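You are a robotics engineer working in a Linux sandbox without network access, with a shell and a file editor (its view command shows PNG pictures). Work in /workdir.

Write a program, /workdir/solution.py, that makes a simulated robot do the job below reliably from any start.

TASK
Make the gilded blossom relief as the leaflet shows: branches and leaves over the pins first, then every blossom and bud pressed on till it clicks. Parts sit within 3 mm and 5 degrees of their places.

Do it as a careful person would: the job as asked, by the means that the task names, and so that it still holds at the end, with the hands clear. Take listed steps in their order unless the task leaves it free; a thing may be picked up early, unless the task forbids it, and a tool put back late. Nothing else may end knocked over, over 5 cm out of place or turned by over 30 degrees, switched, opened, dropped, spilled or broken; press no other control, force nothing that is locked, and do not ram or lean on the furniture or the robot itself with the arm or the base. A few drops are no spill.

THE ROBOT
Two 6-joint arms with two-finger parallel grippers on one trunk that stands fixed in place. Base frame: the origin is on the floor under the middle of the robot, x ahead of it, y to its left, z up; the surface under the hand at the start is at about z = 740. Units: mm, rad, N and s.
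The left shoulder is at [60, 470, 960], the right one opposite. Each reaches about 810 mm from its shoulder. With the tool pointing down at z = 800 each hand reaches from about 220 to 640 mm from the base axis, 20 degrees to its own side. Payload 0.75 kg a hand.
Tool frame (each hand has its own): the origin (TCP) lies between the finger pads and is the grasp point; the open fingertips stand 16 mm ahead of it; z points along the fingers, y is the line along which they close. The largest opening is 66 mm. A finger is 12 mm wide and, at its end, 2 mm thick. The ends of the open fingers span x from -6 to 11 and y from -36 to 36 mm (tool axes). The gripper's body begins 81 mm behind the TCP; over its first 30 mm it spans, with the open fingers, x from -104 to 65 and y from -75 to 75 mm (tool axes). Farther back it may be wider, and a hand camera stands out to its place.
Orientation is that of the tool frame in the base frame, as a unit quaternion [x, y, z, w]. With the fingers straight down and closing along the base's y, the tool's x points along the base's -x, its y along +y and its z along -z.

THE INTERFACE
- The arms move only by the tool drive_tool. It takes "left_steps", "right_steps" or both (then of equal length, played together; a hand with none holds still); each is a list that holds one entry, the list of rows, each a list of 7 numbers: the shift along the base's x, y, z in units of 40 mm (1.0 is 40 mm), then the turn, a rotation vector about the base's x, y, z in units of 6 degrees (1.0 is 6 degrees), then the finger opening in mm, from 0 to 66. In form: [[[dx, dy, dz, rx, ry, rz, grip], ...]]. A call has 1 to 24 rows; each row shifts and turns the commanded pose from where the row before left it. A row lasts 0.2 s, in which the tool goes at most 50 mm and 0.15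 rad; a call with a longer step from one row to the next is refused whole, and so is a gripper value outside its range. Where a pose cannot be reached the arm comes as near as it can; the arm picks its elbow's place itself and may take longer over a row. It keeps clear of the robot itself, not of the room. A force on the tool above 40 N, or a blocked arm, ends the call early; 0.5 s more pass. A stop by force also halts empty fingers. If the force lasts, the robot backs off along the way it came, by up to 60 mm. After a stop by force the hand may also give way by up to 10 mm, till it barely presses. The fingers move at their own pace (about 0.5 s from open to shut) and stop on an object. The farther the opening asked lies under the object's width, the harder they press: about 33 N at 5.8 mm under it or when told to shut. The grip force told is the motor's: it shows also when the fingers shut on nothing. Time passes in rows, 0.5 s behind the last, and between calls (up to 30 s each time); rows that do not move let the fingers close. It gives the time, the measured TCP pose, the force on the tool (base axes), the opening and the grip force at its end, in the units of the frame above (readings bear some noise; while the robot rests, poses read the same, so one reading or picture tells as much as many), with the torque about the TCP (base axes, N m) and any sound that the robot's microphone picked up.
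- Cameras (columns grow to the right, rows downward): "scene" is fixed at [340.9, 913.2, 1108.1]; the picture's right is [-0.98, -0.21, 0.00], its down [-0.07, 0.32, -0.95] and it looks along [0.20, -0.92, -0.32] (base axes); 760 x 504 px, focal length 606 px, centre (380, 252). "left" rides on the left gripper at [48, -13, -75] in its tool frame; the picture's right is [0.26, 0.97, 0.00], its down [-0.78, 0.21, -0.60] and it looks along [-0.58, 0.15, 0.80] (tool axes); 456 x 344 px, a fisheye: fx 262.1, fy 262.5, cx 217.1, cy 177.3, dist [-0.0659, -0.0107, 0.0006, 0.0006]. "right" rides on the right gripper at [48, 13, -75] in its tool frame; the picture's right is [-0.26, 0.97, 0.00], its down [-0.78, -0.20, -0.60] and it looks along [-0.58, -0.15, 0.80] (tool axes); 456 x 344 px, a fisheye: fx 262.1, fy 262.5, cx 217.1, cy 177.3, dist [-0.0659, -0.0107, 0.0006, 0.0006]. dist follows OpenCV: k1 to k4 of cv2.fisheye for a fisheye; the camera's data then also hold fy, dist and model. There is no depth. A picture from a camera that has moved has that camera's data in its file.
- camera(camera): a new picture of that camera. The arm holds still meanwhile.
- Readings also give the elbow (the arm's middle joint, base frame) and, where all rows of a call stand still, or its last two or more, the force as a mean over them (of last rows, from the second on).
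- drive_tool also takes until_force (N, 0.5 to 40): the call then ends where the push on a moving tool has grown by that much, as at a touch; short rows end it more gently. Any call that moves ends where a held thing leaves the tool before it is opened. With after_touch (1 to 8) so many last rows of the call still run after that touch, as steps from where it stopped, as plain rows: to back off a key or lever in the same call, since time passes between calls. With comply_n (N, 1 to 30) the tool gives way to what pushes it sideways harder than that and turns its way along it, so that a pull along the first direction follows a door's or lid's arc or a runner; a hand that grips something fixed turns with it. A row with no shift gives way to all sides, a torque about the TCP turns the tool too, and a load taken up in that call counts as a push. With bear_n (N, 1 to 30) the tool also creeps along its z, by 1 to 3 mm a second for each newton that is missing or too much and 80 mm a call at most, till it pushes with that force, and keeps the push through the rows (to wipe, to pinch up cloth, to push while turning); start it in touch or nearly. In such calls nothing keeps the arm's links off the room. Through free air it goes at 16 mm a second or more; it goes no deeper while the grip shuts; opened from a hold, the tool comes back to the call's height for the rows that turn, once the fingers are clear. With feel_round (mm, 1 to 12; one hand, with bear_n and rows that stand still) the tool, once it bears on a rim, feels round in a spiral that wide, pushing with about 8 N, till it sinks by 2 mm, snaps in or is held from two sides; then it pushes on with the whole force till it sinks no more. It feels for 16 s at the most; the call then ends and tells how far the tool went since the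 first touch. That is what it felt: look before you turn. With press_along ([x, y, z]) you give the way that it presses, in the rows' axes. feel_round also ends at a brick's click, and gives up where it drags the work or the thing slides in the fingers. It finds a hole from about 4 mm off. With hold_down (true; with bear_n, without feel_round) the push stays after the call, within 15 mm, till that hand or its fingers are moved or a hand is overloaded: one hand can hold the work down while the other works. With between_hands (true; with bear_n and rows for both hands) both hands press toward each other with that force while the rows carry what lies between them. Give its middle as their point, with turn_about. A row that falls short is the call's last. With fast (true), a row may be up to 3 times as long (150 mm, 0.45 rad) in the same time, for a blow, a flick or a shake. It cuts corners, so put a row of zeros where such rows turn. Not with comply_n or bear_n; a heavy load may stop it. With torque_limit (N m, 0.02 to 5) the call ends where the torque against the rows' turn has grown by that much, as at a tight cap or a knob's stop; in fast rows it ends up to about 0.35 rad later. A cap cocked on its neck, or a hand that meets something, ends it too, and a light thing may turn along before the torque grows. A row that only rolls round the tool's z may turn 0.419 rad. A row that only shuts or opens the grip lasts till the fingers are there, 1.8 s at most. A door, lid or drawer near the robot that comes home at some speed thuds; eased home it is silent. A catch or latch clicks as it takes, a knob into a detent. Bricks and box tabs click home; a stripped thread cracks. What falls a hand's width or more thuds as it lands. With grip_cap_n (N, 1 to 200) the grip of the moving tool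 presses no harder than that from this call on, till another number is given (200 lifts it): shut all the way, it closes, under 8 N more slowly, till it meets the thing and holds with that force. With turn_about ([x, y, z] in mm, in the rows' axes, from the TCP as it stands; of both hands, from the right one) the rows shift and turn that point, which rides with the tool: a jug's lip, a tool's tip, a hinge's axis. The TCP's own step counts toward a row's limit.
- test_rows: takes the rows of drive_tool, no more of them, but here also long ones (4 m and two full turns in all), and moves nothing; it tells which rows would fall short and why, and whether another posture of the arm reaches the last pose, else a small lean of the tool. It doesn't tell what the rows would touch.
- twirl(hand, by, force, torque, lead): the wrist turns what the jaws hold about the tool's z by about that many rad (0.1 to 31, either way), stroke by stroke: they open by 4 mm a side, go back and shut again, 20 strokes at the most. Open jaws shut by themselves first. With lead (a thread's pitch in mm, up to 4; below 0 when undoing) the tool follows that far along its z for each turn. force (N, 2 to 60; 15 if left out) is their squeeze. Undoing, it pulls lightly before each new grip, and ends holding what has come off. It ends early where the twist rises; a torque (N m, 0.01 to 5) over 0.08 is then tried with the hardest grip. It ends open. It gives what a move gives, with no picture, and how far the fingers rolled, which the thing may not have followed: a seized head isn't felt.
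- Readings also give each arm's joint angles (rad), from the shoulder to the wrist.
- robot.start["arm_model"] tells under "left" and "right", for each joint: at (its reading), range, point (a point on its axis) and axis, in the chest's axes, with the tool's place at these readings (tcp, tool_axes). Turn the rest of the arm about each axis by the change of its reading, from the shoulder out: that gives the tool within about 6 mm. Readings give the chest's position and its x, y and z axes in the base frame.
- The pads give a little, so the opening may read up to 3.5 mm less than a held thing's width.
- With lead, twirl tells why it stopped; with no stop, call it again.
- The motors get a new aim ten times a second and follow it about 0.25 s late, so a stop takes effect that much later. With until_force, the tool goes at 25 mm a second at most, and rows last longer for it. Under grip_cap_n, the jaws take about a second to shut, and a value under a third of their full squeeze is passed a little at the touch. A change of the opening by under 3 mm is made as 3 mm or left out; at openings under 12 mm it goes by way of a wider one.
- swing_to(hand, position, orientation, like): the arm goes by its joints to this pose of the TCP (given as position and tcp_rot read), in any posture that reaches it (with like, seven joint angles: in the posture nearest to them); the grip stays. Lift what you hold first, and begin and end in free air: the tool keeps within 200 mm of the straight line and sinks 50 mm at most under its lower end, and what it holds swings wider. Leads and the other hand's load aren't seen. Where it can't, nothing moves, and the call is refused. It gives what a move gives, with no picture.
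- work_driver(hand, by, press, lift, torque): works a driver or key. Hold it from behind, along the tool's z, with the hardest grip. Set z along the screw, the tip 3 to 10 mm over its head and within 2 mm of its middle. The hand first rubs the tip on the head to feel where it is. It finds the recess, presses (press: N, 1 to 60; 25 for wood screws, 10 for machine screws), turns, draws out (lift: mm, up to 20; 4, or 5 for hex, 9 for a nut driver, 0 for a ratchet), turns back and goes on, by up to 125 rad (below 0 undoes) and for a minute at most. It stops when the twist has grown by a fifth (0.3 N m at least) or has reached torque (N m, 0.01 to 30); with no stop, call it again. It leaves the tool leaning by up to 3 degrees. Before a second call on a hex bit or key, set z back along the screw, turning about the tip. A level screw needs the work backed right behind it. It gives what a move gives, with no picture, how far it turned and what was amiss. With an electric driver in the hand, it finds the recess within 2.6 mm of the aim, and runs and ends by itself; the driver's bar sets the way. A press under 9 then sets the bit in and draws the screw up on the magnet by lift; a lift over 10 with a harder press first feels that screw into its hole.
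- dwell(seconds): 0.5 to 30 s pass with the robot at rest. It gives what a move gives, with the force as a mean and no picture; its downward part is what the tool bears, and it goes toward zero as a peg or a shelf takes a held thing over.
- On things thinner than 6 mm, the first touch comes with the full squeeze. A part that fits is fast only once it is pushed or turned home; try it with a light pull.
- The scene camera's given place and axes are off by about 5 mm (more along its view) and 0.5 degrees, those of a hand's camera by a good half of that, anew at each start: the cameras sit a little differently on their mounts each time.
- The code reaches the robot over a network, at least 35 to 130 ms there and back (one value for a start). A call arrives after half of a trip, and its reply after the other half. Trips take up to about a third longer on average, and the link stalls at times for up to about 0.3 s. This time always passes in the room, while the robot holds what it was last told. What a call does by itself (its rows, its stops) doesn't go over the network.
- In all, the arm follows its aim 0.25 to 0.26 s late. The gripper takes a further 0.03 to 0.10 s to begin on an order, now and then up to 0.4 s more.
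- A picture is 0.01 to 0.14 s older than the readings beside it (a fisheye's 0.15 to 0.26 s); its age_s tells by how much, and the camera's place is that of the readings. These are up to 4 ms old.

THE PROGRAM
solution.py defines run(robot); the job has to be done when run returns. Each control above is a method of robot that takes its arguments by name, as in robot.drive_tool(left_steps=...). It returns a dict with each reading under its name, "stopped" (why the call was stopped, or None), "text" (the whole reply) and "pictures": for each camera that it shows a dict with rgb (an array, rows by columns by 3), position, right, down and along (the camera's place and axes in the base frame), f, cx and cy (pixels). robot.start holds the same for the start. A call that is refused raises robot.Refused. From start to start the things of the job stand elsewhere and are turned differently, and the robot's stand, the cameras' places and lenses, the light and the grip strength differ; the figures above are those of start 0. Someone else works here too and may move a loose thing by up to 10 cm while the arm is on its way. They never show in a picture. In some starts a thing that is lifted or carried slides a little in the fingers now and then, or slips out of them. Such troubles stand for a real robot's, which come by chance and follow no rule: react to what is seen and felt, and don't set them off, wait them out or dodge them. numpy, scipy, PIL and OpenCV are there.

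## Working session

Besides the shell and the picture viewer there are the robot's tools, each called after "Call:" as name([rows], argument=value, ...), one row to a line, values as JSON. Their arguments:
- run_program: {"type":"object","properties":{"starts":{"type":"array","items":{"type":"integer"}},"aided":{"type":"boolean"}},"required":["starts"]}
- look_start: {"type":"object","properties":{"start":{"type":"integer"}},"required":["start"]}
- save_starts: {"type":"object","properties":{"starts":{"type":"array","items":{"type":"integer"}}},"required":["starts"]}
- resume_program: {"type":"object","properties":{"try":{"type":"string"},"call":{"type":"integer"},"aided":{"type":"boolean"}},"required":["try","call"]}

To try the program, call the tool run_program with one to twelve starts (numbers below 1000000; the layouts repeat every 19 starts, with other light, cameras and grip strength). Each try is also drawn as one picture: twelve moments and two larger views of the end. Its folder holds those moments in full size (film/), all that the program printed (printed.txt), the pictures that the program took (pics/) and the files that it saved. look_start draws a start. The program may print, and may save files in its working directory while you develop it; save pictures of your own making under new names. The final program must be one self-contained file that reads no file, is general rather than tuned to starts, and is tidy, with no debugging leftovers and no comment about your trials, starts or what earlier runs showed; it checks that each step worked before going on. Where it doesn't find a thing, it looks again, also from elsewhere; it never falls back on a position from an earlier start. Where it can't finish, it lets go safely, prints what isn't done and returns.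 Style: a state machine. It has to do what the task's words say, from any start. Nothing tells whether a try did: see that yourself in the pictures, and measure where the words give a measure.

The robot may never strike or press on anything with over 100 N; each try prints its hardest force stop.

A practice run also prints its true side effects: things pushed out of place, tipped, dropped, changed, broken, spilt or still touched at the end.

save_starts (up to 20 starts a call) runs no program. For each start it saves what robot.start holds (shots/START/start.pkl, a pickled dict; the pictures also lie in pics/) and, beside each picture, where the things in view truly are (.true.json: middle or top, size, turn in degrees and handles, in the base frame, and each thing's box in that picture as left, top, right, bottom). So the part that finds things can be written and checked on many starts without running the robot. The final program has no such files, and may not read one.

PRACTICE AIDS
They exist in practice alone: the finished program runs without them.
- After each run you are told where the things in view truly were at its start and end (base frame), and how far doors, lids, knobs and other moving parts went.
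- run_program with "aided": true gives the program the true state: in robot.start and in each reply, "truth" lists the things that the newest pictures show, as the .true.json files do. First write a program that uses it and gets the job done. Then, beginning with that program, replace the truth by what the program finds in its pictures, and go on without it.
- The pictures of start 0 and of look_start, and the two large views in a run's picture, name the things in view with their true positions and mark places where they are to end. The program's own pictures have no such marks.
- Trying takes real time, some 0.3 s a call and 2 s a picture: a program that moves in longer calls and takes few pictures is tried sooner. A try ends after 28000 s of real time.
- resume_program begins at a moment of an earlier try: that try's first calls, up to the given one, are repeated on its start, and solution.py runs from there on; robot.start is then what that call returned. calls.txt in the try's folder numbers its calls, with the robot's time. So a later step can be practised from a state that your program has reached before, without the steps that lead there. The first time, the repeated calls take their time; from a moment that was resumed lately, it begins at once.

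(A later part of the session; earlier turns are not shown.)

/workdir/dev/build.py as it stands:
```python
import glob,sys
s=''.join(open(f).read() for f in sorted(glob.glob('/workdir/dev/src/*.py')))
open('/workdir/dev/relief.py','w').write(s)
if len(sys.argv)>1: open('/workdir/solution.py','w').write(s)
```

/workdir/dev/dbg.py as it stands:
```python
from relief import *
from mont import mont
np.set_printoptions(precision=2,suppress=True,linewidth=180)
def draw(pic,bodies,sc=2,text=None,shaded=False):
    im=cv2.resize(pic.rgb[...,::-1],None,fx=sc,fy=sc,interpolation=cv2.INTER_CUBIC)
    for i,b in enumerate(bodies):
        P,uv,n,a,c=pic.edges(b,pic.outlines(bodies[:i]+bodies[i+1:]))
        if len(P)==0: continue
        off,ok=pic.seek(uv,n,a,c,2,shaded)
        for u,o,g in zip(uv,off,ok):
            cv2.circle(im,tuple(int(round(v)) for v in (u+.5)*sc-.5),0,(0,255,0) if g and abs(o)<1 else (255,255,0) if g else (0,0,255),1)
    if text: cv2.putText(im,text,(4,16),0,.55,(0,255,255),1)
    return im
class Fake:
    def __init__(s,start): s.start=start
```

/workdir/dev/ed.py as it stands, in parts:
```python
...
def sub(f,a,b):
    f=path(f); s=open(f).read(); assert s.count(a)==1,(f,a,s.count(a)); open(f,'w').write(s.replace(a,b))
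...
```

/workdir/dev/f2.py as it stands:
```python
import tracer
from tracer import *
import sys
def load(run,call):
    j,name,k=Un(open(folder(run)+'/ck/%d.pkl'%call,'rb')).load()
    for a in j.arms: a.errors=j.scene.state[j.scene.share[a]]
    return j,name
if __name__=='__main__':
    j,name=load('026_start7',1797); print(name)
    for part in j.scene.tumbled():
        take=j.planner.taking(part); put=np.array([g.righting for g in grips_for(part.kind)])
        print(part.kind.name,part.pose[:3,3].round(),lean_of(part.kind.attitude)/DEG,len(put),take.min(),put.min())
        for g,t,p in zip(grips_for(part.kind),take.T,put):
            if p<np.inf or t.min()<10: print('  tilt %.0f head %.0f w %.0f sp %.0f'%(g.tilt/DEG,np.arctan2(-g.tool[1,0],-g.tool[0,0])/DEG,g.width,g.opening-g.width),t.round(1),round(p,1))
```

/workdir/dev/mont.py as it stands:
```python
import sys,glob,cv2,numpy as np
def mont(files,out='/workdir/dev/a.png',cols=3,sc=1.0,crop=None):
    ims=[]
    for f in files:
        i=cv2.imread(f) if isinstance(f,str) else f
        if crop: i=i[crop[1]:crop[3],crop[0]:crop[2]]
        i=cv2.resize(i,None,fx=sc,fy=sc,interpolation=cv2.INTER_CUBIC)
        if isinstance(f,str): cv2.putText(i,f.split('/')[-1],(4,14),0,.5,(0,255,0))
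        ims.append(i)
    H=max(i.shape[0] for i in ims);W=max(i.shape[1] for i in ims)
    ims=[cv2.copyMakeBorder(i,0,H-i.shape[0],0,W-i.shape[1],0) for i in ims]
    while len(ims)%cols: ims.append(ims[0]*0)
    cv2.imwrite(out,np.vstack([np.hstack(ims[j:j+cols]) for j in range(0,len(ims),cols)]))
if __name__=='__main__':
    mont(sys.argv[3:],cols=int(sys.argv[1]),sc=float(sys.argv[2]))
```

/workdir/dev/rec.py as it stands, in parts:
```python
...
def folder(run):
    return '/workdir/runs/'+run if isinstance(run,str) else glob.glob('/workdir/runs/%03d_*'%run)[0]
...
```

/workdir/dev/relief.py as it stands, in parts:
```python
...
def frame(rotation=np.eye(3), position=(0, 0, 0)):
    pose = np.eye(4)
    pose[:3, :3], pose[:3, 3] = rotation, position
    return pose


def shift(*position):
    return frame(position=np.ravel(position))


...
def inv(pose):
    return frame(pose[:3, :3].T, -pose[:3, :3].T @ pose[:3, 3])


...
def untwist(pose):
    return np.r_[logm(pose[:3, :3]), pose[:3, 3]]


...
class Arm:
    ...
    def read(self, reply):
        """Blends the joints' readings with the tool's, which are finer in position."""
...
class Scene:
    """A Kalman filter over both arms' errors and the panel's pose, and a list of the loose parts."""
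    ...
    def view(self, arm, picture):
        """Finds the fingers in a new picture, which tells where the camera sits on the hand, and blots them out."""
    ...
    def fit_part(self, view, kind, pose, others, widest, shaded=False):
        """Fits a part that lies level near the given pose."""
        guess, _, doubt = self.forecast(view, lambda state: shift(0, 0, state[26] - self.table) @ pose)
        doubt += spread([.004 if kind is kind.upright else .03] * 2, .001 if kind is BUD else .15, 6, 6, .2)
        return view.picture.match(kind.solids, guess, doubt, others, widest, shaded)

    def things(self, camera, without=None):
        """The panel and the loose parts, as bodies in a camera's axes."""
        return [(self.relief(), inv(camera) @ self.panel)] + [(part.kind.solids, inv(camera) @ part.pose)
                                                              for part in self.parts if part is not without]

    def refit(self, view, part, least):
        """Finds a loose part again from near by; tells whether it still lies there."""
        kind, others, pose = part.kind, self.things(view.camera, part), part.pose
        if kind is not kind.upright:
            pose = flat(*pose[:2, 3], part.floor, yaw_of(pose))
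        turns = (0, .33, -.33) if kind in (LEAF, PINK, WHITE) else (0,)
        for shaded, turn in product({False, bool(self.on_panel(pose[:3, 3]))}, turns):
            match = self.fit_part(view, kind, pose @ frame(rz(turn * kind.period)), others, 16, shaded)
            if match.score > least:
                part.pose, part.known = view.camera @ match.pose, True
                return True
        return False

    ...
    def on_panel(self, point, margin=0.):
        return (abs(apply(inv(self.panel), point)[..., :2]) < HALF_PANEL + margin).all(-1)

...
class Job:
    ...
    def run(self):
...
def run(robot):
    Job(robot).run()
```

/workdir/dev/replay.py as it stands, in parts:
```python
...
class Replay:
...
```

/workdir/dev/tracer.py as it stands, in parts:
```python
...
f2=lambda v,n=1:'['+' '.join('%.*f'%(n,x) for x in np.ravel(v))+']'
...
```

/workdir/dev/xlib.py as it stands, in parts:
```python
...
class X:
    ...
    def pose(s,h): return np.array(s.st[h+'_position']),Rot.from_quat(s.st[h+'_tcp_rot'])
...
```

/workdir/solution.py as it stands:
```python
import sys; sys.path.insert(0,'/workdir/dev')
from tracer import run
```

```bash
cd /workdir/dev; cat > x1.py <<'E'
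import sys
from rec import *
log=pickle.load(open(folder(sys.argv[1])+'/log.pkl','rb'))
last=None
for n,(name,k,r) in enumerate(log):
    t=r.get('truth')
    if t:
        b=sorted(tuple(x['centre']) for x in t if x['name']==sys.argv[2])
        b=[x for x in b if abs(x[0]-float(sys.argv[3]))<90 and abs(x[1]-float(sys.argv[4]))<90]
        if b and b!=last: print(n,b); last=b
E
python3 x1.py 037_start64 bud 315 -310; ls ../runs/037_start64 | grep -v "^v"; cat > x2.py <<'E'
import f2,glob,sys
from tracer import *
for c in sorted(int(f.split('/')[-1][:-4]) for f in glob.glob(folder(sys.argv[1])+'/ck/*.pkl'))[:3]:
    j,name=f2.load(sys.argv[1],c)
    print(c,[(p.kind.name[:2],*p.pose[:2,3].round()) for p in j.scene.parts if p.kind.name[:2]==sys.argv[2]])
E
python3 x2.py 037_start64 bu
```

```text
calls.txt
ck
film
film.png
fits.pkl
log.pkl
pics
printed.txt
solution.py
trace.txtTraceback (most recent call last):
  File "/workdir/dev/x2.py", line 4, in <module>
    j,name=f2.load(sys.argv[1],c)
           ^^^^^^^
AttributeError: 'function' object has no attribute 'load'
```

```bash
cd /workdir/dev; sed -i 's/import f2,glob,sys/import glob,sys\nfrom f2 import load as ld/; s/f2.load/ld/' x2.py; python3 x2.py 037_start64 bu; python3 - <<'E'
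from rec import *
log=pickle.load(open(folder('037_start64')+'/log.pkl','rb'))
for n,(name,k,r) in enumerate(log):
    t=r.get('truth')
    if t and (n<60 or 1085<n<1115): print(n,len(t),[(x['name'][:3],x['centre']) for x in t if 'bud' in x['name']])
E
python3 mont.py 3 0.8 ../runs/037_start64/v009.jpg ../runs/037_start64/v012.jpg ../runs/037_start64/v018.jpg ../runs/037_start64/v022.jpg ../runs/037_start64/v162.jpg ../runs/037_start64/v163.jpg
```

```text
54 [('bu', np.float64(309.0), np.float64(-281.0)), ('bu', np.float64(495.0), np.float64(-406.0)), ('bu', np.float64(572.0), np.float64(-261.0))]
79 [('bu', np.float64(309.0), np.float64(-281.0)), ('bu', np.float64(495.0), np.float64(-406.0)), ('bu', np.float64(572.0), np.float64(-261.0))]
103 [('bu', np.float64(309.0), np.float64(-281.0)), ('bu', np.float64(495.0), np.float64(-406.0)), ('bu', np.float64(572.0), np.float64(-261.0))]
0 16 []
3 16 []
6 16 []
9 16 []
12 16 []
16 16 []
19 16 []
22 16 []
25 16 []
28 16 []
31 16 []
34 16 []
37 16 []
41 16 []
44 16 []
47 16 []
50 16 []
53 16 []
57 16 []
1089 16 []
1092 16 []
1095 16 []
1098 16 []
1102 16 []
1105 16 []
1109 16 []
```

View /workdir/dev/a.png

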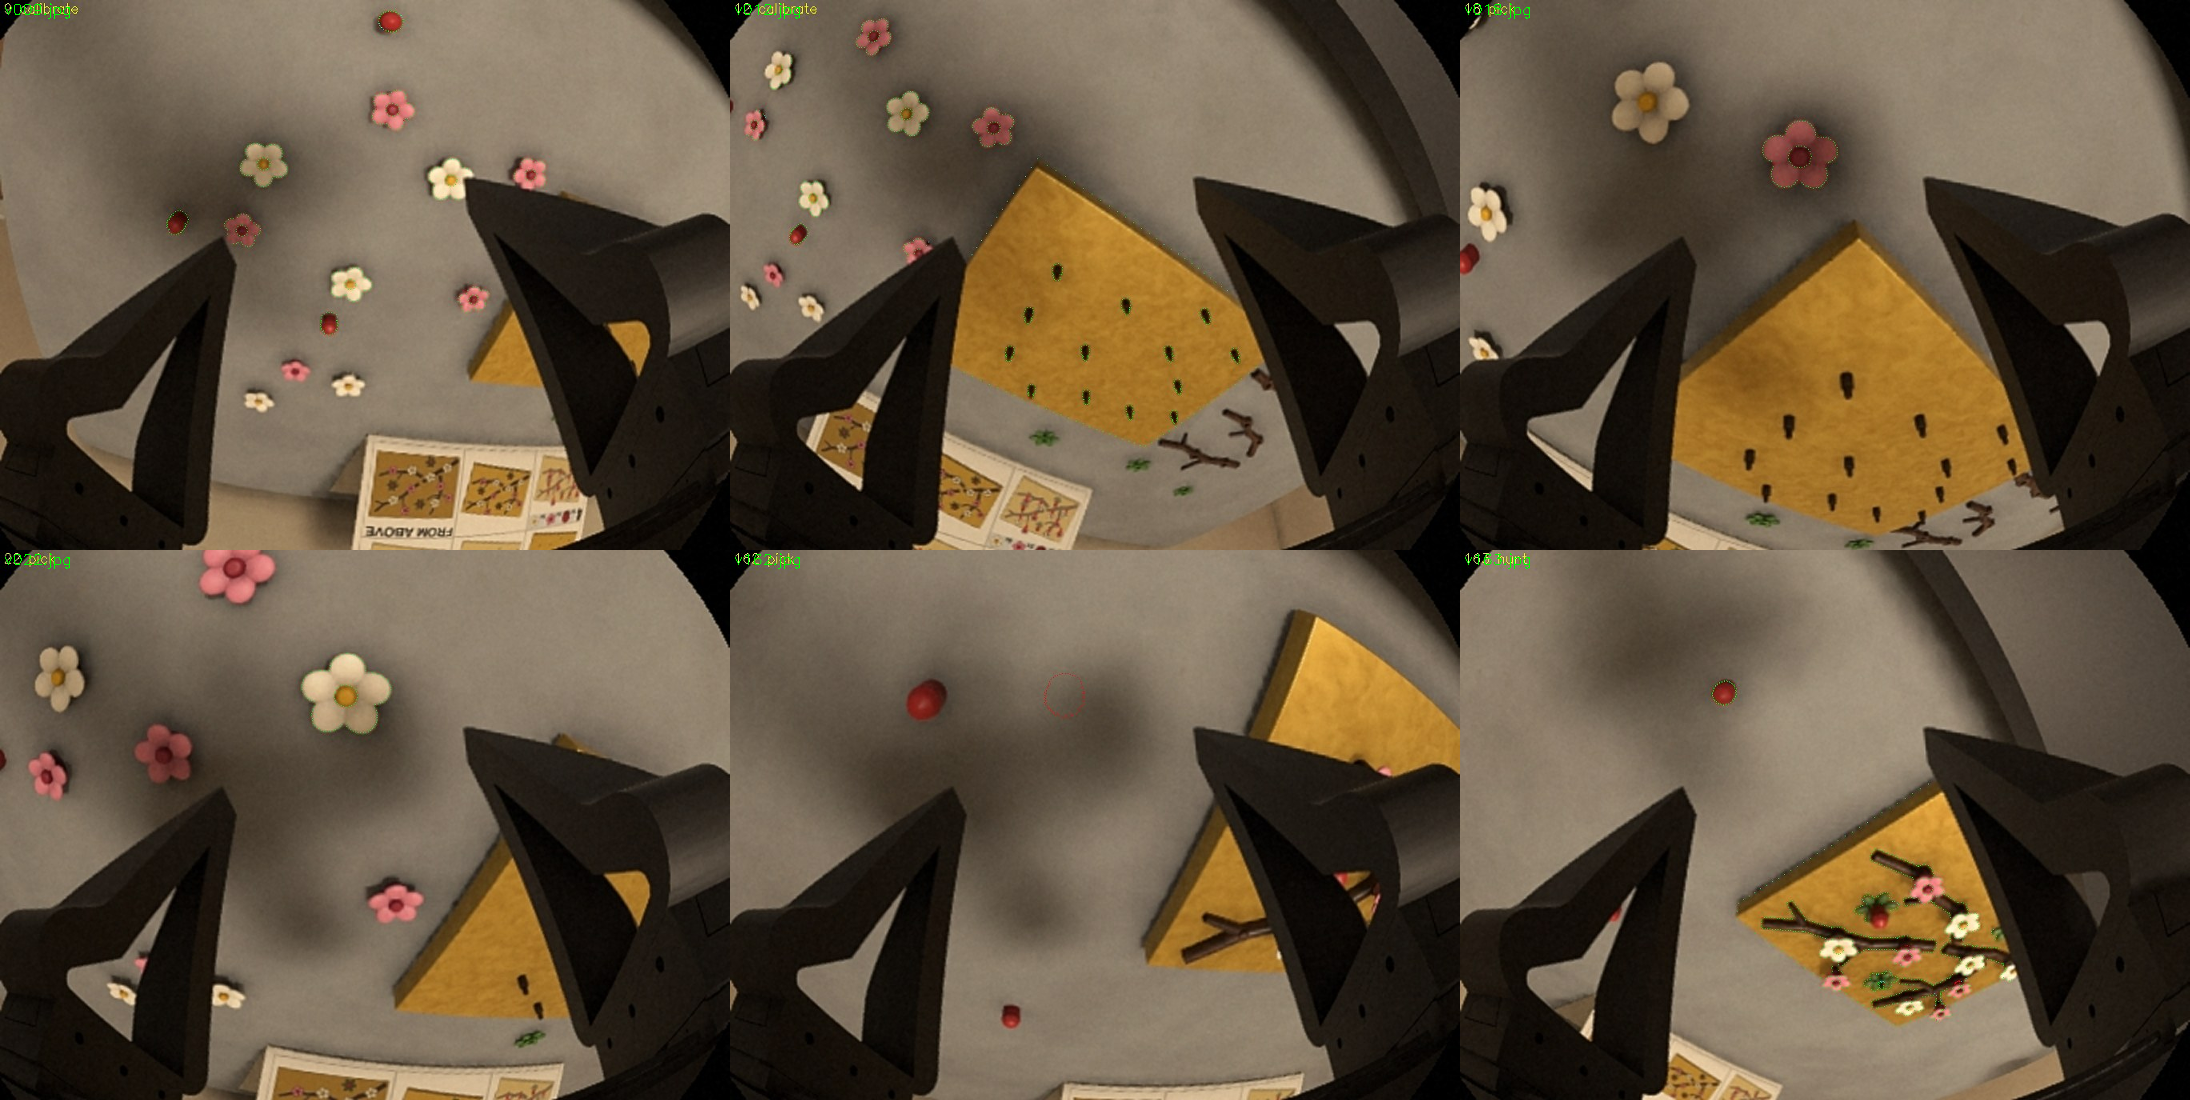

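```bash
cd /workdir/dev; R=../runs/037_start58; python3 mont.py 3 0.8 $R/v145.jpg $R/v147.jpg $R/v148.jpg $R/v149.jpg $R/v150.jpg $R/v151.jpg; grep "refit" $R/trace.txt | awk '{printf "%s:%s ",$1,$4}'; cat src/c_vision.py
```

```text
v17:0.97 v18:0.96 v20:0.97 v21:0.97 v22:0.98 v24:0.97 v25:0.84 v26:0.93 v28:0.88 v33:0.95 v34:0.82 v39:0.95 v40:0.88 v46:0.93 v47:0.82 v52:0.94 v53:0.95 v60:0.94 v61:0.95 v67:0.97 v68:0.00 v72:0.94 v73:0.93 v78:0.96 v79:0.94 v81:0.89 v82:0.91 v83:0.92 v90:0.97 v91:0.98 v96:0.97 v97:0.97 v102:0.97 v103:0.98 v108:0.97 v109:0.98 v114:0.96 v115:0.98 v121:0.94 v122:0.94 v127:0.93 v128:0.91 v133:0.56 v134:0.95 v139:0.90 v140:0.91 v145:0.59 v149:0.57 v150:0.76 v155:0.92 v156:0.78 v159:0.96 v160:0.94 v161:0.91 v166:0.95 v167:0.96 v172:0.95 v173:0.90 # ---------------------------------------------------------------- pictures

def shades(rgb):
    """Brightness and two colour differences, all logarithmic."""
    log = np.log(np.asarray(rgb, np.float32) + 12)
    return np.stack([.2 * log.sum(-1), log[..., 0] - log[..., 1], .7 * (log[..., 1] - log[..., 2])], -1)


SHADES = shades(list(COLOURS.values()))


def sample(image, pixels):
    return cv2.remap(image, pixels.astype(np.float32), None, cv2.INTER_LINEAR, borderMode=cv2.BORDER_REPLICATE)


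class Match:
    """A model laid on a picture: its pose in the camera's axes, how sure that is, and how well the edges agree."""

    def __init__(self, pose, covariance, agreeing=0, visible=0):
        self.pose, self.covariance, self.agreeing, self.visible = pose, covariance, agreeing, visible
        self.score = agreeing / (visible + 4)
        self.merit = agreeing * self.score


class Picture:
    """A picture of a hand's fisheye camera. Bodies are pairs of solids and a pose in the camera's axes."""

    def __init__(self, data):
        self.rgb = np.asarray(data['rgb'])
        self.size = np.array(self.rgb.shape[1::-1])
        u, _, vt = np.linalg.svd(np.array([data['right'], data['down'], data['along']], float).T)
        self.told = frame(u @ vt, data['position'])
        self.focal = np.array([data['f'], data['fy']])
        self.centre = np.array([data['cx'], data['cy']])
        self.lens = np.r_[data['dist'][::-1], 1]
        self.shades = shades(self.rgb)
        self.light = (self.rgb.astype(np.float32) / 255) ** 2.2 * 255
        self.hidden = np.zeros(self.size[::-1] * 2, bool)

    def project(self, points):
        off = np.maximum(np.hypot(points[..., 0], points[..., 1]), 1e-9)
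        angle = np.minimum(np.arctan2(off, points[..., 2]), 1.6)
        return points[..., :2] * (angle * np.polyval(self.lens, angle ** 2) / off)[..., None] * self.focal + self.centre

    def shows(self, pixels):
        """Which pixels lie within the lens's circle and aren't hidden."""
        inside = ((pixels > 4) & (pixels < self.size - 5)).all(-1) & (norm(pixels - self.size / 2) < 236)
        return inside & ~self.lookup(self.hidden, pixels)

    def lookup(self, fine, pixels):
        """Reads an image of twice the picture's resolution."""
        at = np.clip(np.round(pixels * 2 + .5).astype(int), 0, self.size * 2 - 1)
        return fine[at[..., 1], at[..., 0]]

    def outlines(self, bodies, own=False):
        """For each solid in front of the camera: its distance, `own`, its material, its rim and the rim's pixels."""
        found = []
        for solids, pose in bodies:
            eye = inv(pose)[:3, 3]
            for solid in solids:
                middle = apply(pose, solid.middle)
                if middle[2] + solid.radius < .5 * norm(middle):
                    continue
                rim = solid.rim(eye)
                rim = np.vstack([rim, rim[:1]])
                rays = (rim - eye) / norm(rim - eye)[:, None]
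                way = np.r_[0, np.cumsum(norm(np.diff(rays, axis=0)) + 1e-9)] * self.focal[0]
                steps = np.linspace(0, way[-1], max(12, int(way[-1] / (5 if solid.radius > 100 else 1.6))), False)
                rim = np.stack([np.interp(steps, way, column) for column in rim.T], 1)
                found.append((norm(solid.key - eye), own, MATERIAL[solid.colour], rim,
                              self.project(apply(pose, rim))))
        return found

    def paint(self, outlines):
        """An image of the outlines' numbers, from 1 on."""
        numbers = np.zeros(self.hidden.shape, np.uint16)
        for number, outline in enumerate(outlines):
            cv2.fillPoly(numbers, [np.round((outline[4] * 2 + .5) * 16).astype(np.int32)], number + 1, shift=4)
        return numbers

    def hide(self, body, margin):
        disc = cv2.getStructuringElement(cv2.MORPH_ELLIPSE, (4 * margin + 1,) * 2)
        self.hidden |= cv2.dilate(self.paint(self.outlines([body])), disc) > 0

    def edges(self, body, others):
        """A body's visible edge points among other outlines, their pixels and normals, and both sides' materials."""
        found = sorted(self.outlines([body], True) + others, key=lambda outline: -outline[0])
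        numbers = self.paint(found)
        materials = np.array([MATERIAL['table']] + [outline[2] for outline in found])
        parts = [(np.zeros((0, 3)), np.zeros((0, 2)), np.zeros((0, 2)), np.zeros(0, int))]
        for number, (_, own, _, rim, pixels) in enumerate(found):
            if own:
                normals = (np.roll(pixels, -1, 0) - np.roll(pixels, 1, 0))[:, ::-1] * (1, -1)
                normals *= np.sign((normals * (pixels - pixels.mean(0))).sum()) / (norm(normals)[:, None] + 1e-9)
                parts.append((rim, pixels, normals, np.full(len(rim), number + 1)))
        points, pixels, normals, own = map(np.concatenate, zip(*parts))
        deep, within, beyond, far = (self.lookup(numbers, pixels + off * normals) for off in (-2.2, -1, 1.2, 2.6))
        inner, outer = materials[own], materials[beyond]
        keep = ((materials[deep] == inner) & (materials[within] == inner) & (beyond < own) & (outer != inner)
                & (materials[far] == outer) & self.shows(pixels)
                & ((inner != MATERIAL['finger']) | (points[:, 2] > -22)))
        return points[keep], pixels[keep], normals[keep], inner[keep], outer[keep]

    def seek(self, pixels, normals, inner, outer, reach, shaded=False):
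        """How far along its normal each edge really lies, and whether it was found.

        In the fingers' shade the materials don't tell an edge's contrast, so it is measured."""
        steps = np.arange(-reach - 3, reach + 3.01, .5)
        lines = pixels[:, None] + steps[None, :, None] * normals[:, None]
        seen = sample(self.shades, lines)
        contrast = seen[:, :4].mean(1) - seen[:, -4:].mean(1) if shaded else SHADES[inner] - SHADES[outer]
        contrast /= np.maximum((contrast ** 2).sum(1), .05)[:, None]
        level = np.einsum('ijk,ik->ij', seen, contrast)
        count, rows = len(steps) - 12, np.arange(len(pixels))
        fall = sum(level[:, 6 - k:6 - k + count] - level[:, 6 + k:6 + k + count] for k in (1, 2, 3, 4)) / 3.2
        best = (np.minimum(fall, .8 + .2 * fall) * np.exp(-.5 * (steps[6:-6] / (1.1 * reach)) ** 2)).argmax(1)
        light = sample(self.light, lines)[rows[:, None], best[:, None] + np.arange(13)]
        outside = light[:, 10:12].mean(1)
        change = light[:, 1:3].mean(1) - outside
        # Leaving out the background's own colour keeps its shadows from shifting the edge.
        alike = outside * ((change * outside).sum(1) / ((outside ** 2).sum(1) + 1e-6))[:, None]
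        axis = change if shaded else change - .9 * alike
        share = np.einsum('ijk,ik->ij', light, axis / ((change * axis).sum(1) + 1e-4)[:, None])
        slope = np.maximum(-np.diff(share), 0)[:, 1:-1] ** 2
        off = steps[6 + best] + slope @ (np.arange(10) - 4.5) * .5 / (slope.sum(1) + 1e-6)
        return off, (fall[rows, best] > .3) & (best > 0) & (best < count - 1)

    def match(self, solids, guess, covariance, others=(), widest=6, shaded=False):
        """Moves a model from the guessed pose, within the given doubt, till its edges lie on the picture's.

        A seventh unknown is how far blur has moved all the edges outward."""
        prior, x, others = np.linalg.inv(block_diag(covariance, .15 ** 2)), np.zeros(7), self.outlines(others)
        for reach in [reach for reach in (24, 16, 10, 6, 4, 2, 2) if reach <= widest]:
            points, pixels, normals, inner, outer = self.edges((solids, guess @ twist(x[:6])), others)
            if len(points) < 8:
                return Match(guess, covariance)
            off, found = self.seek(pixels, normals, inner, outer, reach, shaded)
            aims = (pixels * normals).sum(1) + off

            def miss(seven):
                return (self.project(apply(guess @ twist(seven[:6]), points)) * normals).sum(1) + seven[6] - aims

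            for _ in range(3):
                misses = miss(x)
                slopes = np.stack([miss(x + step) - misses for step in np.eye(7) * 1e-4], 1) / 1e-4
                weights = found / (1 + (misses / (.4 * reach)) ** 2) ** 2 / (.3 * reach) ** 2
                information = slopes.T @ (slopes * weights[:, None]) + prior
                x = x - np.linalg.solve(information, slopes.T @ (weights * misses) + prior @ x)
        agreeing = (found & (abs(miss(x)) < 1)).sum()
        return Match(guess @ twist(x[:6]), np.linalg.inv(information)[:6, :6], agreeing, len(points))

    def candidates(self, kind, camera, floor, middle, half, count, aslant=False):
        """Scores and rough poses for a kind on a level floor, from its colour in a square of the floor.

        Aslant, the kind's height is allowed for, and one spot may give several yaws."""
        ticks = np.arange(-half - kind.radius, half + kind.radius, kind.cell)
        grid = np.stack([*np.meshgrid(ticks + middle[0], ticks + middle[1]),
                         np.full((len(ticks),) * 2, floor + kind.level)], -1)
        pixels = self.project(apply(inv(camera), grid))
        seen = self.shows(pixels)
        if seen.sum() < 50:
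            return []
        view = sample(self.shades, pixels)
        bright = np.where(seen, view[..., 0], np.median(view[seen][:, 0]))
        ground = cv2.medianBlur((bright * 70).astype(np.uint8), int(32 / kind.cell) * 2 + 1) / np.float32(70)
        share = colour_share(kind.colour, bright - ground, view[..., 1], view[..., 2] / .7)
        stencils = kind.stencils(camera[:3, 3] - (*middle[:2], floor)) if aslant else kind.plans
        share = np.pad(np.where(seen, share, .4).astype(np.float32), len(stencils[0]) // 2, 'edge')
        scores = np.array([cv2.matchTemplate(share, stencil, cv2.TM_CCORR) for stencil in stencils])
        found = []
        while len(found) < count and scores.max() > .2:
            turn, row, column = np.unravel_index(scores.argmax(), scores.shape)
            found.append((scores.max(), flat(*grid[row, column, :2], floor, kind.yaws[turn])))
            for alike in np.flatnonzero(abs(wrap(kind.yaws - kind.yaws[turn])) < (.7 if aslant else 4)):
                scores[alike][norm(grid - grid[row, column]) < 25] = 0
        return found


def colour_share(colour, bright, red, yellow):
    """0 to 1: how well a pixel suits a colour, from its brightness over the ground and its two tints."""
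    def over(value, limit, width=.1):
        return np.clip((value - limit) / width + .5, 0, 1)

    if colour == 'gold':
        return over(yellow, .6, .2) * over(red, .05) * over(bright, -.5)
    if colour == 'green':
        return over(-red, .07)
    if colour == 'red':
        return over(red, .8, .2)
    if colour == 'pink':
        return over(red, .3) * over(-yellow, -.15) * over(-red, -1., .2)
    if colour == 'white':
        return over(bright, .08, .08) * over(-red, -.27) * over(red, -.08) * over(-yellow, -.55, .2)
    return over(-bright, .22, .16) * over(red, .14) * over(-red, -.7) * over(-yellow, -.65, .2) * over(yellow, .02)
```

View /workdir/dev/a.png

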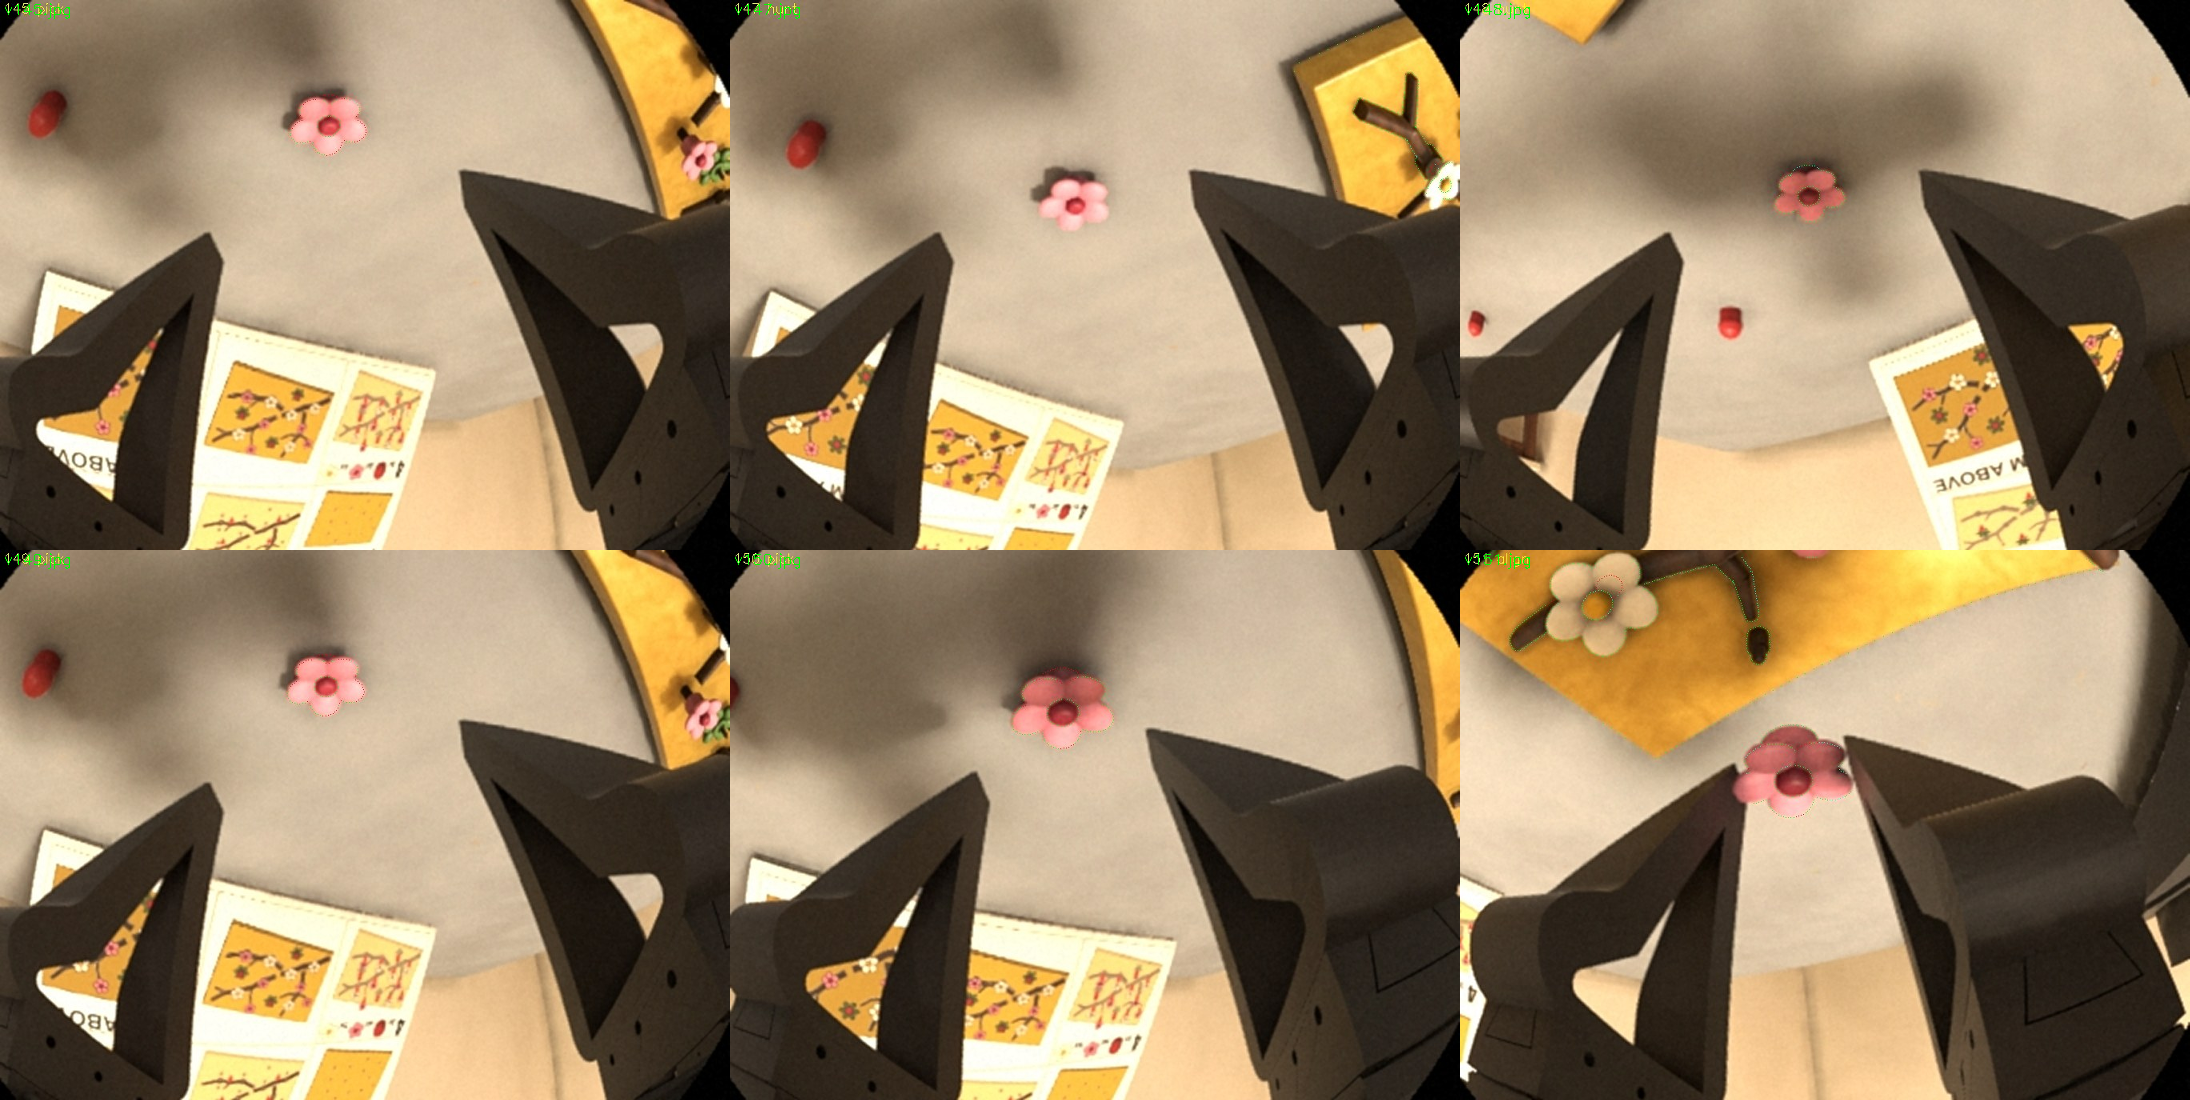

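```bash
cd /workdir/dev; cat golden.py; cat replay.py; for r in 032 033 034 035 036 037; do grep -H "refit" ../runs/${r}_*/trace.txt | awk '$5<0.72{split($1,a,"/"); printf "%s:%s:%s:%s  ",a[3],$2,$4,$5}'; done; echo; df -h /workdir | tail -1
```

```text
"""dev only: python3 golden.py <module file> <tag> runs...: commands that a version gives on logged replies"""
import sys,pickle,importlib.util,numpy as np,time
from rec import load
spec=importlib.util.spec_from_file_location('m',sys.argv[1]); R=importlib.util.module_from_spec(spec); spec.loader.exec_module(R)
class Done(Exception): pass
class Replay:
    class Refused(Exception): pass
    def __init__(s,run): s.log=load(run); s.start=s.log[0][2]; s.n=0; s.cmds=[]
    def __getattr__(s,name):
        def call(**k):
            s.n+=1; s.cmds.append((name,k))
            if s.n>=len(s.log) or s.log[s.n][0]!=name: raise Done(s.n,name)
            return s.log[s.n][2]
        return call
def diff(a,b):
    for i,((n,k),(m,l)) in enumerate(zip(a,b)):
        if n!=m or k.keys()!=l.keys(): return i
        for key in k:
            if key.endswith('steps') and (np.shape(k[key])!=np.shape(l[key]) or abs(np.array(k[key])-l[key]).max()>1e-6): return i
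    return None if len(a)==len(b) else min(len(a),len(b))
for run in sys.argv[3:]:
    r=Replay(run); t=time.time()
    try: R.run(r)
    except Done as e: pass
    pickle.dump(r.cmds,open('/tmp/gold_%s_%s.pkl'%(sys.argv[2],run),'wb'))
    try: ref=diff(r.cmds,pickle.load(open('/tmp/gold_ref_%s.pkl'%run,'rb')))
    except FileNotFoundError: ref='-'
    print(run,len(r.cmds),'of',len(r.log)-1,'first diff to log',diff(r.cmds,[l[:2] for l in r.log[1:]]),'to ref',ref,'%.0fs'%(time.time()-t),flush=True)
"""dev only: feeds a job with the replies of an earlier run"""
import pickle,glob
from dbg import *
import relief as R
from rec import load,folder
class Done(Exception): pass
class Replay:
    class Refused(Exception): pass
    def __init__(s,run,first=0):
        s.log=load(run); s.start=s.log[0][2]; s.n=first
    def __getattr__(s,name):
        def call(**k):
            s.n+=1
            if s.n>=len(s.log) or s.log[s.n][0]!=name: raise Done(s.n,name)
            return s.log[s.n][2]
        return call
032_start41:v76:True:0.67  032_start50:v60:False:0.00  032_start51:v67:False:0.00  033_start50:v95:False:0.00  036_start52:v73:False:0.00  036_start53:v102:False:0.00  036_start53:v112:False:0.16  036_start55:v71:False:0.07  036_start55:v81:False:0.00  037_start58:v68:False:0.00  037_start58:v133:True:0.56  037_start58:v145:False:0.59  037_start58:v149:True:0.57  037_start60:v60:False:0.00  037_start64:v162:False:0.00  037_start65:v152:True:0.64  
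/dev/vda        252G  7.3G   74G   9% /
```

```bash
cd /workdir/dev; python3 build.py; cat > x3.py <<'E'
import sys
from replay import *
refit=R.Scene.refit
def hook(s,view,part,least):
    kind,others,pose=part.kind,s.things(view.camera,part),part.pose
    if kind is kind.upright:
        a,b=[s.fit_part(view,kind,pose,others,16,sh) for sh in (False,True)]
        c=[s.fit_part(view,kind,R.shift(*d,0)@pose,others,16,True).score for d in ((45,0),(0,45),(-45,0))]
        print(kind.name[:2],'%.2f %.2f'%(a.score,b.score),(R.untwist(R.inv(a.pose)@b.pose)*[57,57,57,1,1,1]).round(1)[2:5],'away',np.round(c,2),flush=True)
    return refit(s,view,part,least)
R.Scene.refit=hook
try: R.run(Replay(sys.argv[1]))
except Done as e: print(e)
E
(python3 x3.py 037_start58 > /tmp/a58.txt &  python3 x3.py 037_start65 > /tmp/a65.txt; wait); paste /tmp/a58.txt /tmp/a65.txt | cut -c1-150
```

```text
wh 0.97 0.94 [-0. -0.  0.] away [0.18 0.   0.  ]	wh 0.96 0.86 [-0.  0.  0.] away [0.07 0.   0.  ]
wh 0.96 0.91 [-0. -0.  0.] away [0.28 0.   0.  ]	wh 0.96 0.90 [0. 0. 0.] away [0.08 0.   0.  ]
wh 0.97 0.90 [-0. -0. -0.] away [0.08 0.   0.  ]	wh 0.97 0.97 [-0.  0.  0.] away [0.   0.   0.03]
wh 0.97 0.97 [ 0.  -0.1 -0. ] away [0.11 0.06 0.  ]	pi 0.93 0.97 [-0.1  0.1 -0. ] away [0.   0.14 0.  ]
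wh 0.98 0.98 [-0.  -0.1  0. ] away [0.15 0.32 0.  ]	pi 0.94 0.96 [0.1 0.  0. ] away [0. 0. 0.]
wh 0.97 0.97 [ 0.  -0.1  0. ] away [0.   0.03 0.03]	pi 0.94 0.97 [-0.1  0.1  0. ] away [0.05 0.06 0.  ]
pi 0.84 0.97 [-0.1  0.1 -0. ] away [0.26 0.1  0.  ]	th 0.83 0.87 [ 0.  0. -0.] away [0.   0.19 0.  ]
pi 0.93 0.97 [-0.1  0.2 -0.1] away [0.17 0.18 0.  ]	th 0.77 0.79 [-0. -0.  0.] away [0.   0.16 0.  ]
pi 0.88 0.96 [ 0.  0. -0.] away [0.   0.14 0.08]	lo 0.94 0.94 [0. 0. 0.] away [0.06 0.17 0.05]
th 0.95 0.95 [ 0. -0. -0.] away [0.   0.35 0.  ]	lo 0.83 0.83 [0.  0.1 0.1] away [0.04 0.16 0.03]
th 0.82 0.84 [0. 0. 0.] away [0.  0.2 0. ]	fo 0.93 0.94 [-0.  0. -0.] away [0.09 0.04 0.14]
lo 0.95 0.95 [0. 0. 0.] away [0.05 0.18 0.02]	fo 0.87 0.90 [-0.  0. -0.] away [0.17 0.03 0.09]
lo 0.88 0.91 [-0.1 -0.  -0.1] away [0.09 0.15 0.01]	be 0.94 0.96 [ 0. -0. -0.] away [0.01 0.19 0.01]
fo 0.93 0.93 [-0. -0.  0.] away [0.12 0.06 0.1 ]	be 0.86 0.87 [ 0.  -0.3 -0.1] away [0.   0.15 0.04]
fo 0.82 0.87 [-0.  0. -0.] away [0.13 0.04 0.09]	le 0.95 0.93 [ 0.1 -0.3 -0.1] away [0.03 0.   0.02]
be 0.94 0.95 [ 0.  -0.1 -0. ] away [0.02 0.23 0.  ]	le 0.94 0.89 [-0.4 -0.2 -0.1] away [0.   0.   0.02]
be 0.95 0.96 [ 0.  -0.1 -0. ] away [0.   0.16 0.  ]	le 0.94 0.89 [ 0.1 -0.3  0.2] away [0.   0.02 0.09]
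le 0.94 0.88 [-0.2  0.2 -0.2] away [0.03 0.03 0.04]	le 0.92 0.86 [-0.3  0.4 -0.2] away [0.08 0.   0.04]
le 0.95 0.90 [-0.1  0.5 -0.4] away [0.14 0.   0.  ]	le 0.89 0.81 [ 0.  -0.1  0.5] away [0.  0.  0.1]
le 0.97 0.80 [-0.1  0.3 -0.1] away [0.03 0.06 0.13]	le 0.89 0.87 [0. 0. 0.] away [0.   0.   0.02]
le 0.00 0.00 [0. 0. 0.] away [0.   0.02 0.  ]	wh 0.96 0.92 [0. 0. 0.] away [0.03 0.   0.  ]
le 0.94 0.87 [ 0.2 -0.1  0.2] away [0.05 0.   0.04]	wh 0.95 0.89 [-0.  0.  0.] away [0. 0. 0.]
le 0.93 0.90 [ 0.  -0.2  0.6] away [0.06 0.   0.03]	wh 0.96 0.94 [ 0.  0. -0.] away [0.   0.   0.09]
le 0.96 0.86 [-0.4  0.1 -0. ] away [0.1  0.03 0.11]	wh 0.98 0.95 [-0.  0. -0.] away [0.04 0.   0.08]
le 0.94 0.86 [ 0.1  0.4 -0.4] away [0.18 0.05 0.05]	wh 0.96 0.94 [-0. -0. -0.] away [0.04 0.08 0.  ]
le 0.89 0.70 [ 0.1 -0.5  0.6] away [0.04 0.   0.24]	wh 0.97 0.91 [-0.  0.  0.] away [0.   0.07 0.  ]
le 0.91 0.72 [ 0.3 -0.3  0.1] away [0.03 0.   0.1 ]	wh 0.97 0.96 [-0. -0.  0.] away [0. 0. 0.]
le 0.92 0.84 [-0.  0. -0.] away [0.04 0.03 0.12]	wh 0.85 0.82 [ 0.5 -0.1  0.1] away [0. 0. 0.]
wh 0.97 0.97 [ 0.  -0.1  0. ] away [0.1  0.04 0.  ]	wh 0.88 0.88 [-0.1  0.1  0. ] away [0.12 0.   0.13]
wh 0.98 0.98 [-0.  -0.1  0. ] away [0.12 0.03 0.  ]	wh 0.82 0.84 [ 0. -0. -0.] away [0.2  0.   0.07]
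wh 0.97 0.94 [ 0. -0.  0.] away [0.   0.15 0.  ]	wh 0.87 0.87 [-0. -0.  0.] away [0.06 0.06 0.03]
wh 0.97 0.93 [-0. -0.  0.] away [0.   0.05 0.  ]	wh 0.96 0.96 [-0.  0.  0.] away [0.04 0.   0.03]
wh 0.97 0.91 [ 0. -0.  0.] away [0.06 0.   0.  ]	wh 0.82 0.81 [-0. -0. -0.] away [0.08 0.   0.  ]
wh 0.98 0.94 [-0.  0. -0.] away [0. 0. 0.]	pi 0.93 0.97 [-0.1  0.  -0. ] away [0.   0.   0.11]
wh 0.97 0.97 [-0. -0. -0.] away [0.04 0.   0.  ]	pi 0.96 0.97 [ 0.   0.1 -0. ] away [0.   0.   0.09]
wh 0.98 0.95 [-0.  -0.1  0. ] away [0.05 0.   0.  ]	pi 0.91 0.96 [-0.  0. -0.] away [0.   0.13 0.  ]
wh 0.96 0.93 [ 0.   0.1 -0. ] away [0.13 0.   0.  ]	pi 0.89 0.94 [ 0.1  0.  -0. ] away [0. 0. 0.]
wh 0.98 0.98 [ 0.  0. -0.] away [0.11 0.   0.  ]	pi 0.91 0.96 [ 0.1 -0.   0. ] away [0. 0. 0.]
pi 0.94 0.97 [ 0.   0.1 -0. ] away [0.17 0.   0.  ]	pi 0.93 0.97 [0. 0. 0.] away [0. 0. 0.]
pi 0.94 0.97 [0.1 0.  0. ] away [0.21 0.   0.  ]	pi 0.89 0.93 [0.2 0.1 0. ] away [0.06 0.   0.  ]
pi 0.93 0.94 [ 0.   0.1 -0. ] away [0. 0. 0.]	pi 0.78 0.87 [-0.1  0.  -0. ] away [0.07 0.   0.  ]
pi 0.91 0.97 [-0.  0. -0.] away [0. 0. 0.]	pi 0.92 0.94 [0.1 0.1 0.1] away [0.06 0.19 0.  ]
pi 0.56 0.96 [-0.4 -0.1  0.1] away [0.   0.   0.05]	pi 0.81 0.88 [0.2 0.4 0. ] away [0.07 0.2  0.  ]
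pi 0.95 0.98 [ 0.   0.1 -0.1] away [0.   0.   0.07]	bu 0.94 0.93 [ 0.  -0.   0.1] away [0.   0.09 0.  ]
pi 0.90 0.95 [ 0.1  0.  -0.1] away [0. 0. 0.]	bu 0.64 0.93 [-0.   0.   0.1] away [0. 0. 0.]
pi 0.91 0.95 [ 0. -0.  0.] away [0. 0. 0.]	bu 0.94 0.95 [-0.   0.1 -0.1] away [0.08 0.   0.  ]
pi 0.58 0.88 [ 0.5 -0.2  0.1] away [0. 0. 0.]	bu 0.92 0.95 [-0.  -0.1  0. ] away [0. 0. 0.]
pi 0.57 0.89 [ 0.7 -0.4  0.1] away [0. 0. 0.]	bu 0.95 0.95 [-0.  0.  0.] away [0. 0. 0.]
pi 0.76 0.89 [0.2 0.3 0.1] away [0. 0. 0.]	bu 0.94 0.91 [0.  0.3 0.1] away [0. 0. 0.]
bu 0.92 0.93 [-0. -0. -0.] away [0.   0.13 0.  ]	The relief is made.
bu 0.78 0.89 [ 0.  -0.   0.1] away [0. 0. 0.]	
bu 0.96 0.93 [-0.  -0.2 -0.1] away [0. 0. 0.]	
bu 0.94 0.91 [ 0.  -0.   0.1] away [0.   0.08 0.  ]	
bu 0.91 0.94 [ 0.  -0.1 -0. ] away [0. 0. 0.]	
bu 0.95 0.94 [-0.  -0.3  0.1] away [0. 0. 0.]	
bu 0.96 0.96 [0. 0. 0.] away [0. 0. 0.]	
bu 0.95 0.95 [0.  0.  0.1] away [0. 0. 0.]	
bu 0.90 0.90 [ 0.  -0.1  0.1] away [0. 0. 0.]	
The relief is made.	
```

```bash
cd /workdir/dev; python3 - <<'E'
from ed import *
sub('e_scene',"""        for shaded, turn in product({False, bool(self.on_panel(pose[:3, 3]))}, turns):
            match = self.fit_part(view, kind, pose @ frame(rz(turn * kind.period)), others, 16, shaded)
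            if match.score > least:
""","""        limits = {False: least, True: least if self.on_panel(pose[:3, 3]) else .8}
        for shaded, turn in product(limits, turns):
            match = self.fit_part(view, kind, pose @ frame(rz(turn * kind.period)), others, 16, shaded)
            if match.score > limits[shaded]:
""") if 0 else print(open('ed.py').read())
E
grep -l "^RECOVER" ../runs/0{2,3}*/trace.txt | tr '\n' ' '; grep -L INJECT $(grep -l "^RECOVER" ../runs/0{2,3}*/trace.txt); grep -n "BRANCHES =\|KINDS =\|CLICKING =" src/*.py
```

```text
def path(f): return '/workdir/dev/src/'+f+('' if f.endswith('.py') else '.py')
def sub(f,a,b):
    f=path(f); s=open(f).read(); assert s.count(a)==1,(f,a,s.count(a)); open(f,'w').write(s.replace(a,b))
def between(f,a,b,new):
    """replace from marker a up to (not including) marker b"""
    f=path(f); s=open(f).read(); assert s.count(a)==1,(f,a,s.count(a)); i=s.index(a); j=s.index(b,i+1) if b else len(s); open(f,'w').write(s[:i]+new+s[j:])

../runs/020_start3/trace.txt ../runs/022_start3/trace.txt ../runs/023_start2/trace.txt ../runs/023_start9/trace.txt ../runs/024_start0/trace.txt ../runs/024_start1/trace.txt ../runs/024_start10/trace.txt ../runs/024_start11/trace.txt ../runs/024_start3/trace.txt ../runs/024_start5/trace.txt ../runs/024_start6/trace.txt ../runs/024_start7/trace.txt ../runs/026_start0/trace.txt ../runs/026_start1/trace.txt ../runs/026_start2/trace.txt ../runs/026_start3/trace.txt ../runs/026_start4/trace.txt ../runs/026_start5/trace.txt ../runs/026_start6/trace.txt ../runs/026_start7/trace.txt ../runs/026_start8/trace.txt ../runs/026_start9/trace.txt ../runs/032_start41/trace.txt ../runs/032_start45/trace.txt ../runs/036_start56/trace.txt ../runs/020_start3/trace.txt
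../runs/022_start3/trace.txt
../runs/023_start2/trace.txt
../runs/023_start9/trace.txt
../runs/032_start41/trace.txt
../runs/032_start45/trace.txt
../runs/036_start56/trace.txt
src/b_shapes.py:182:BRANCHES = [
src/b_shapes.py:200:CLICKING = [BUD, PINK, WHITE]
src/b_shapes.py:201:KINDS = BRANCHES + [LEAF] + CLICKING
```

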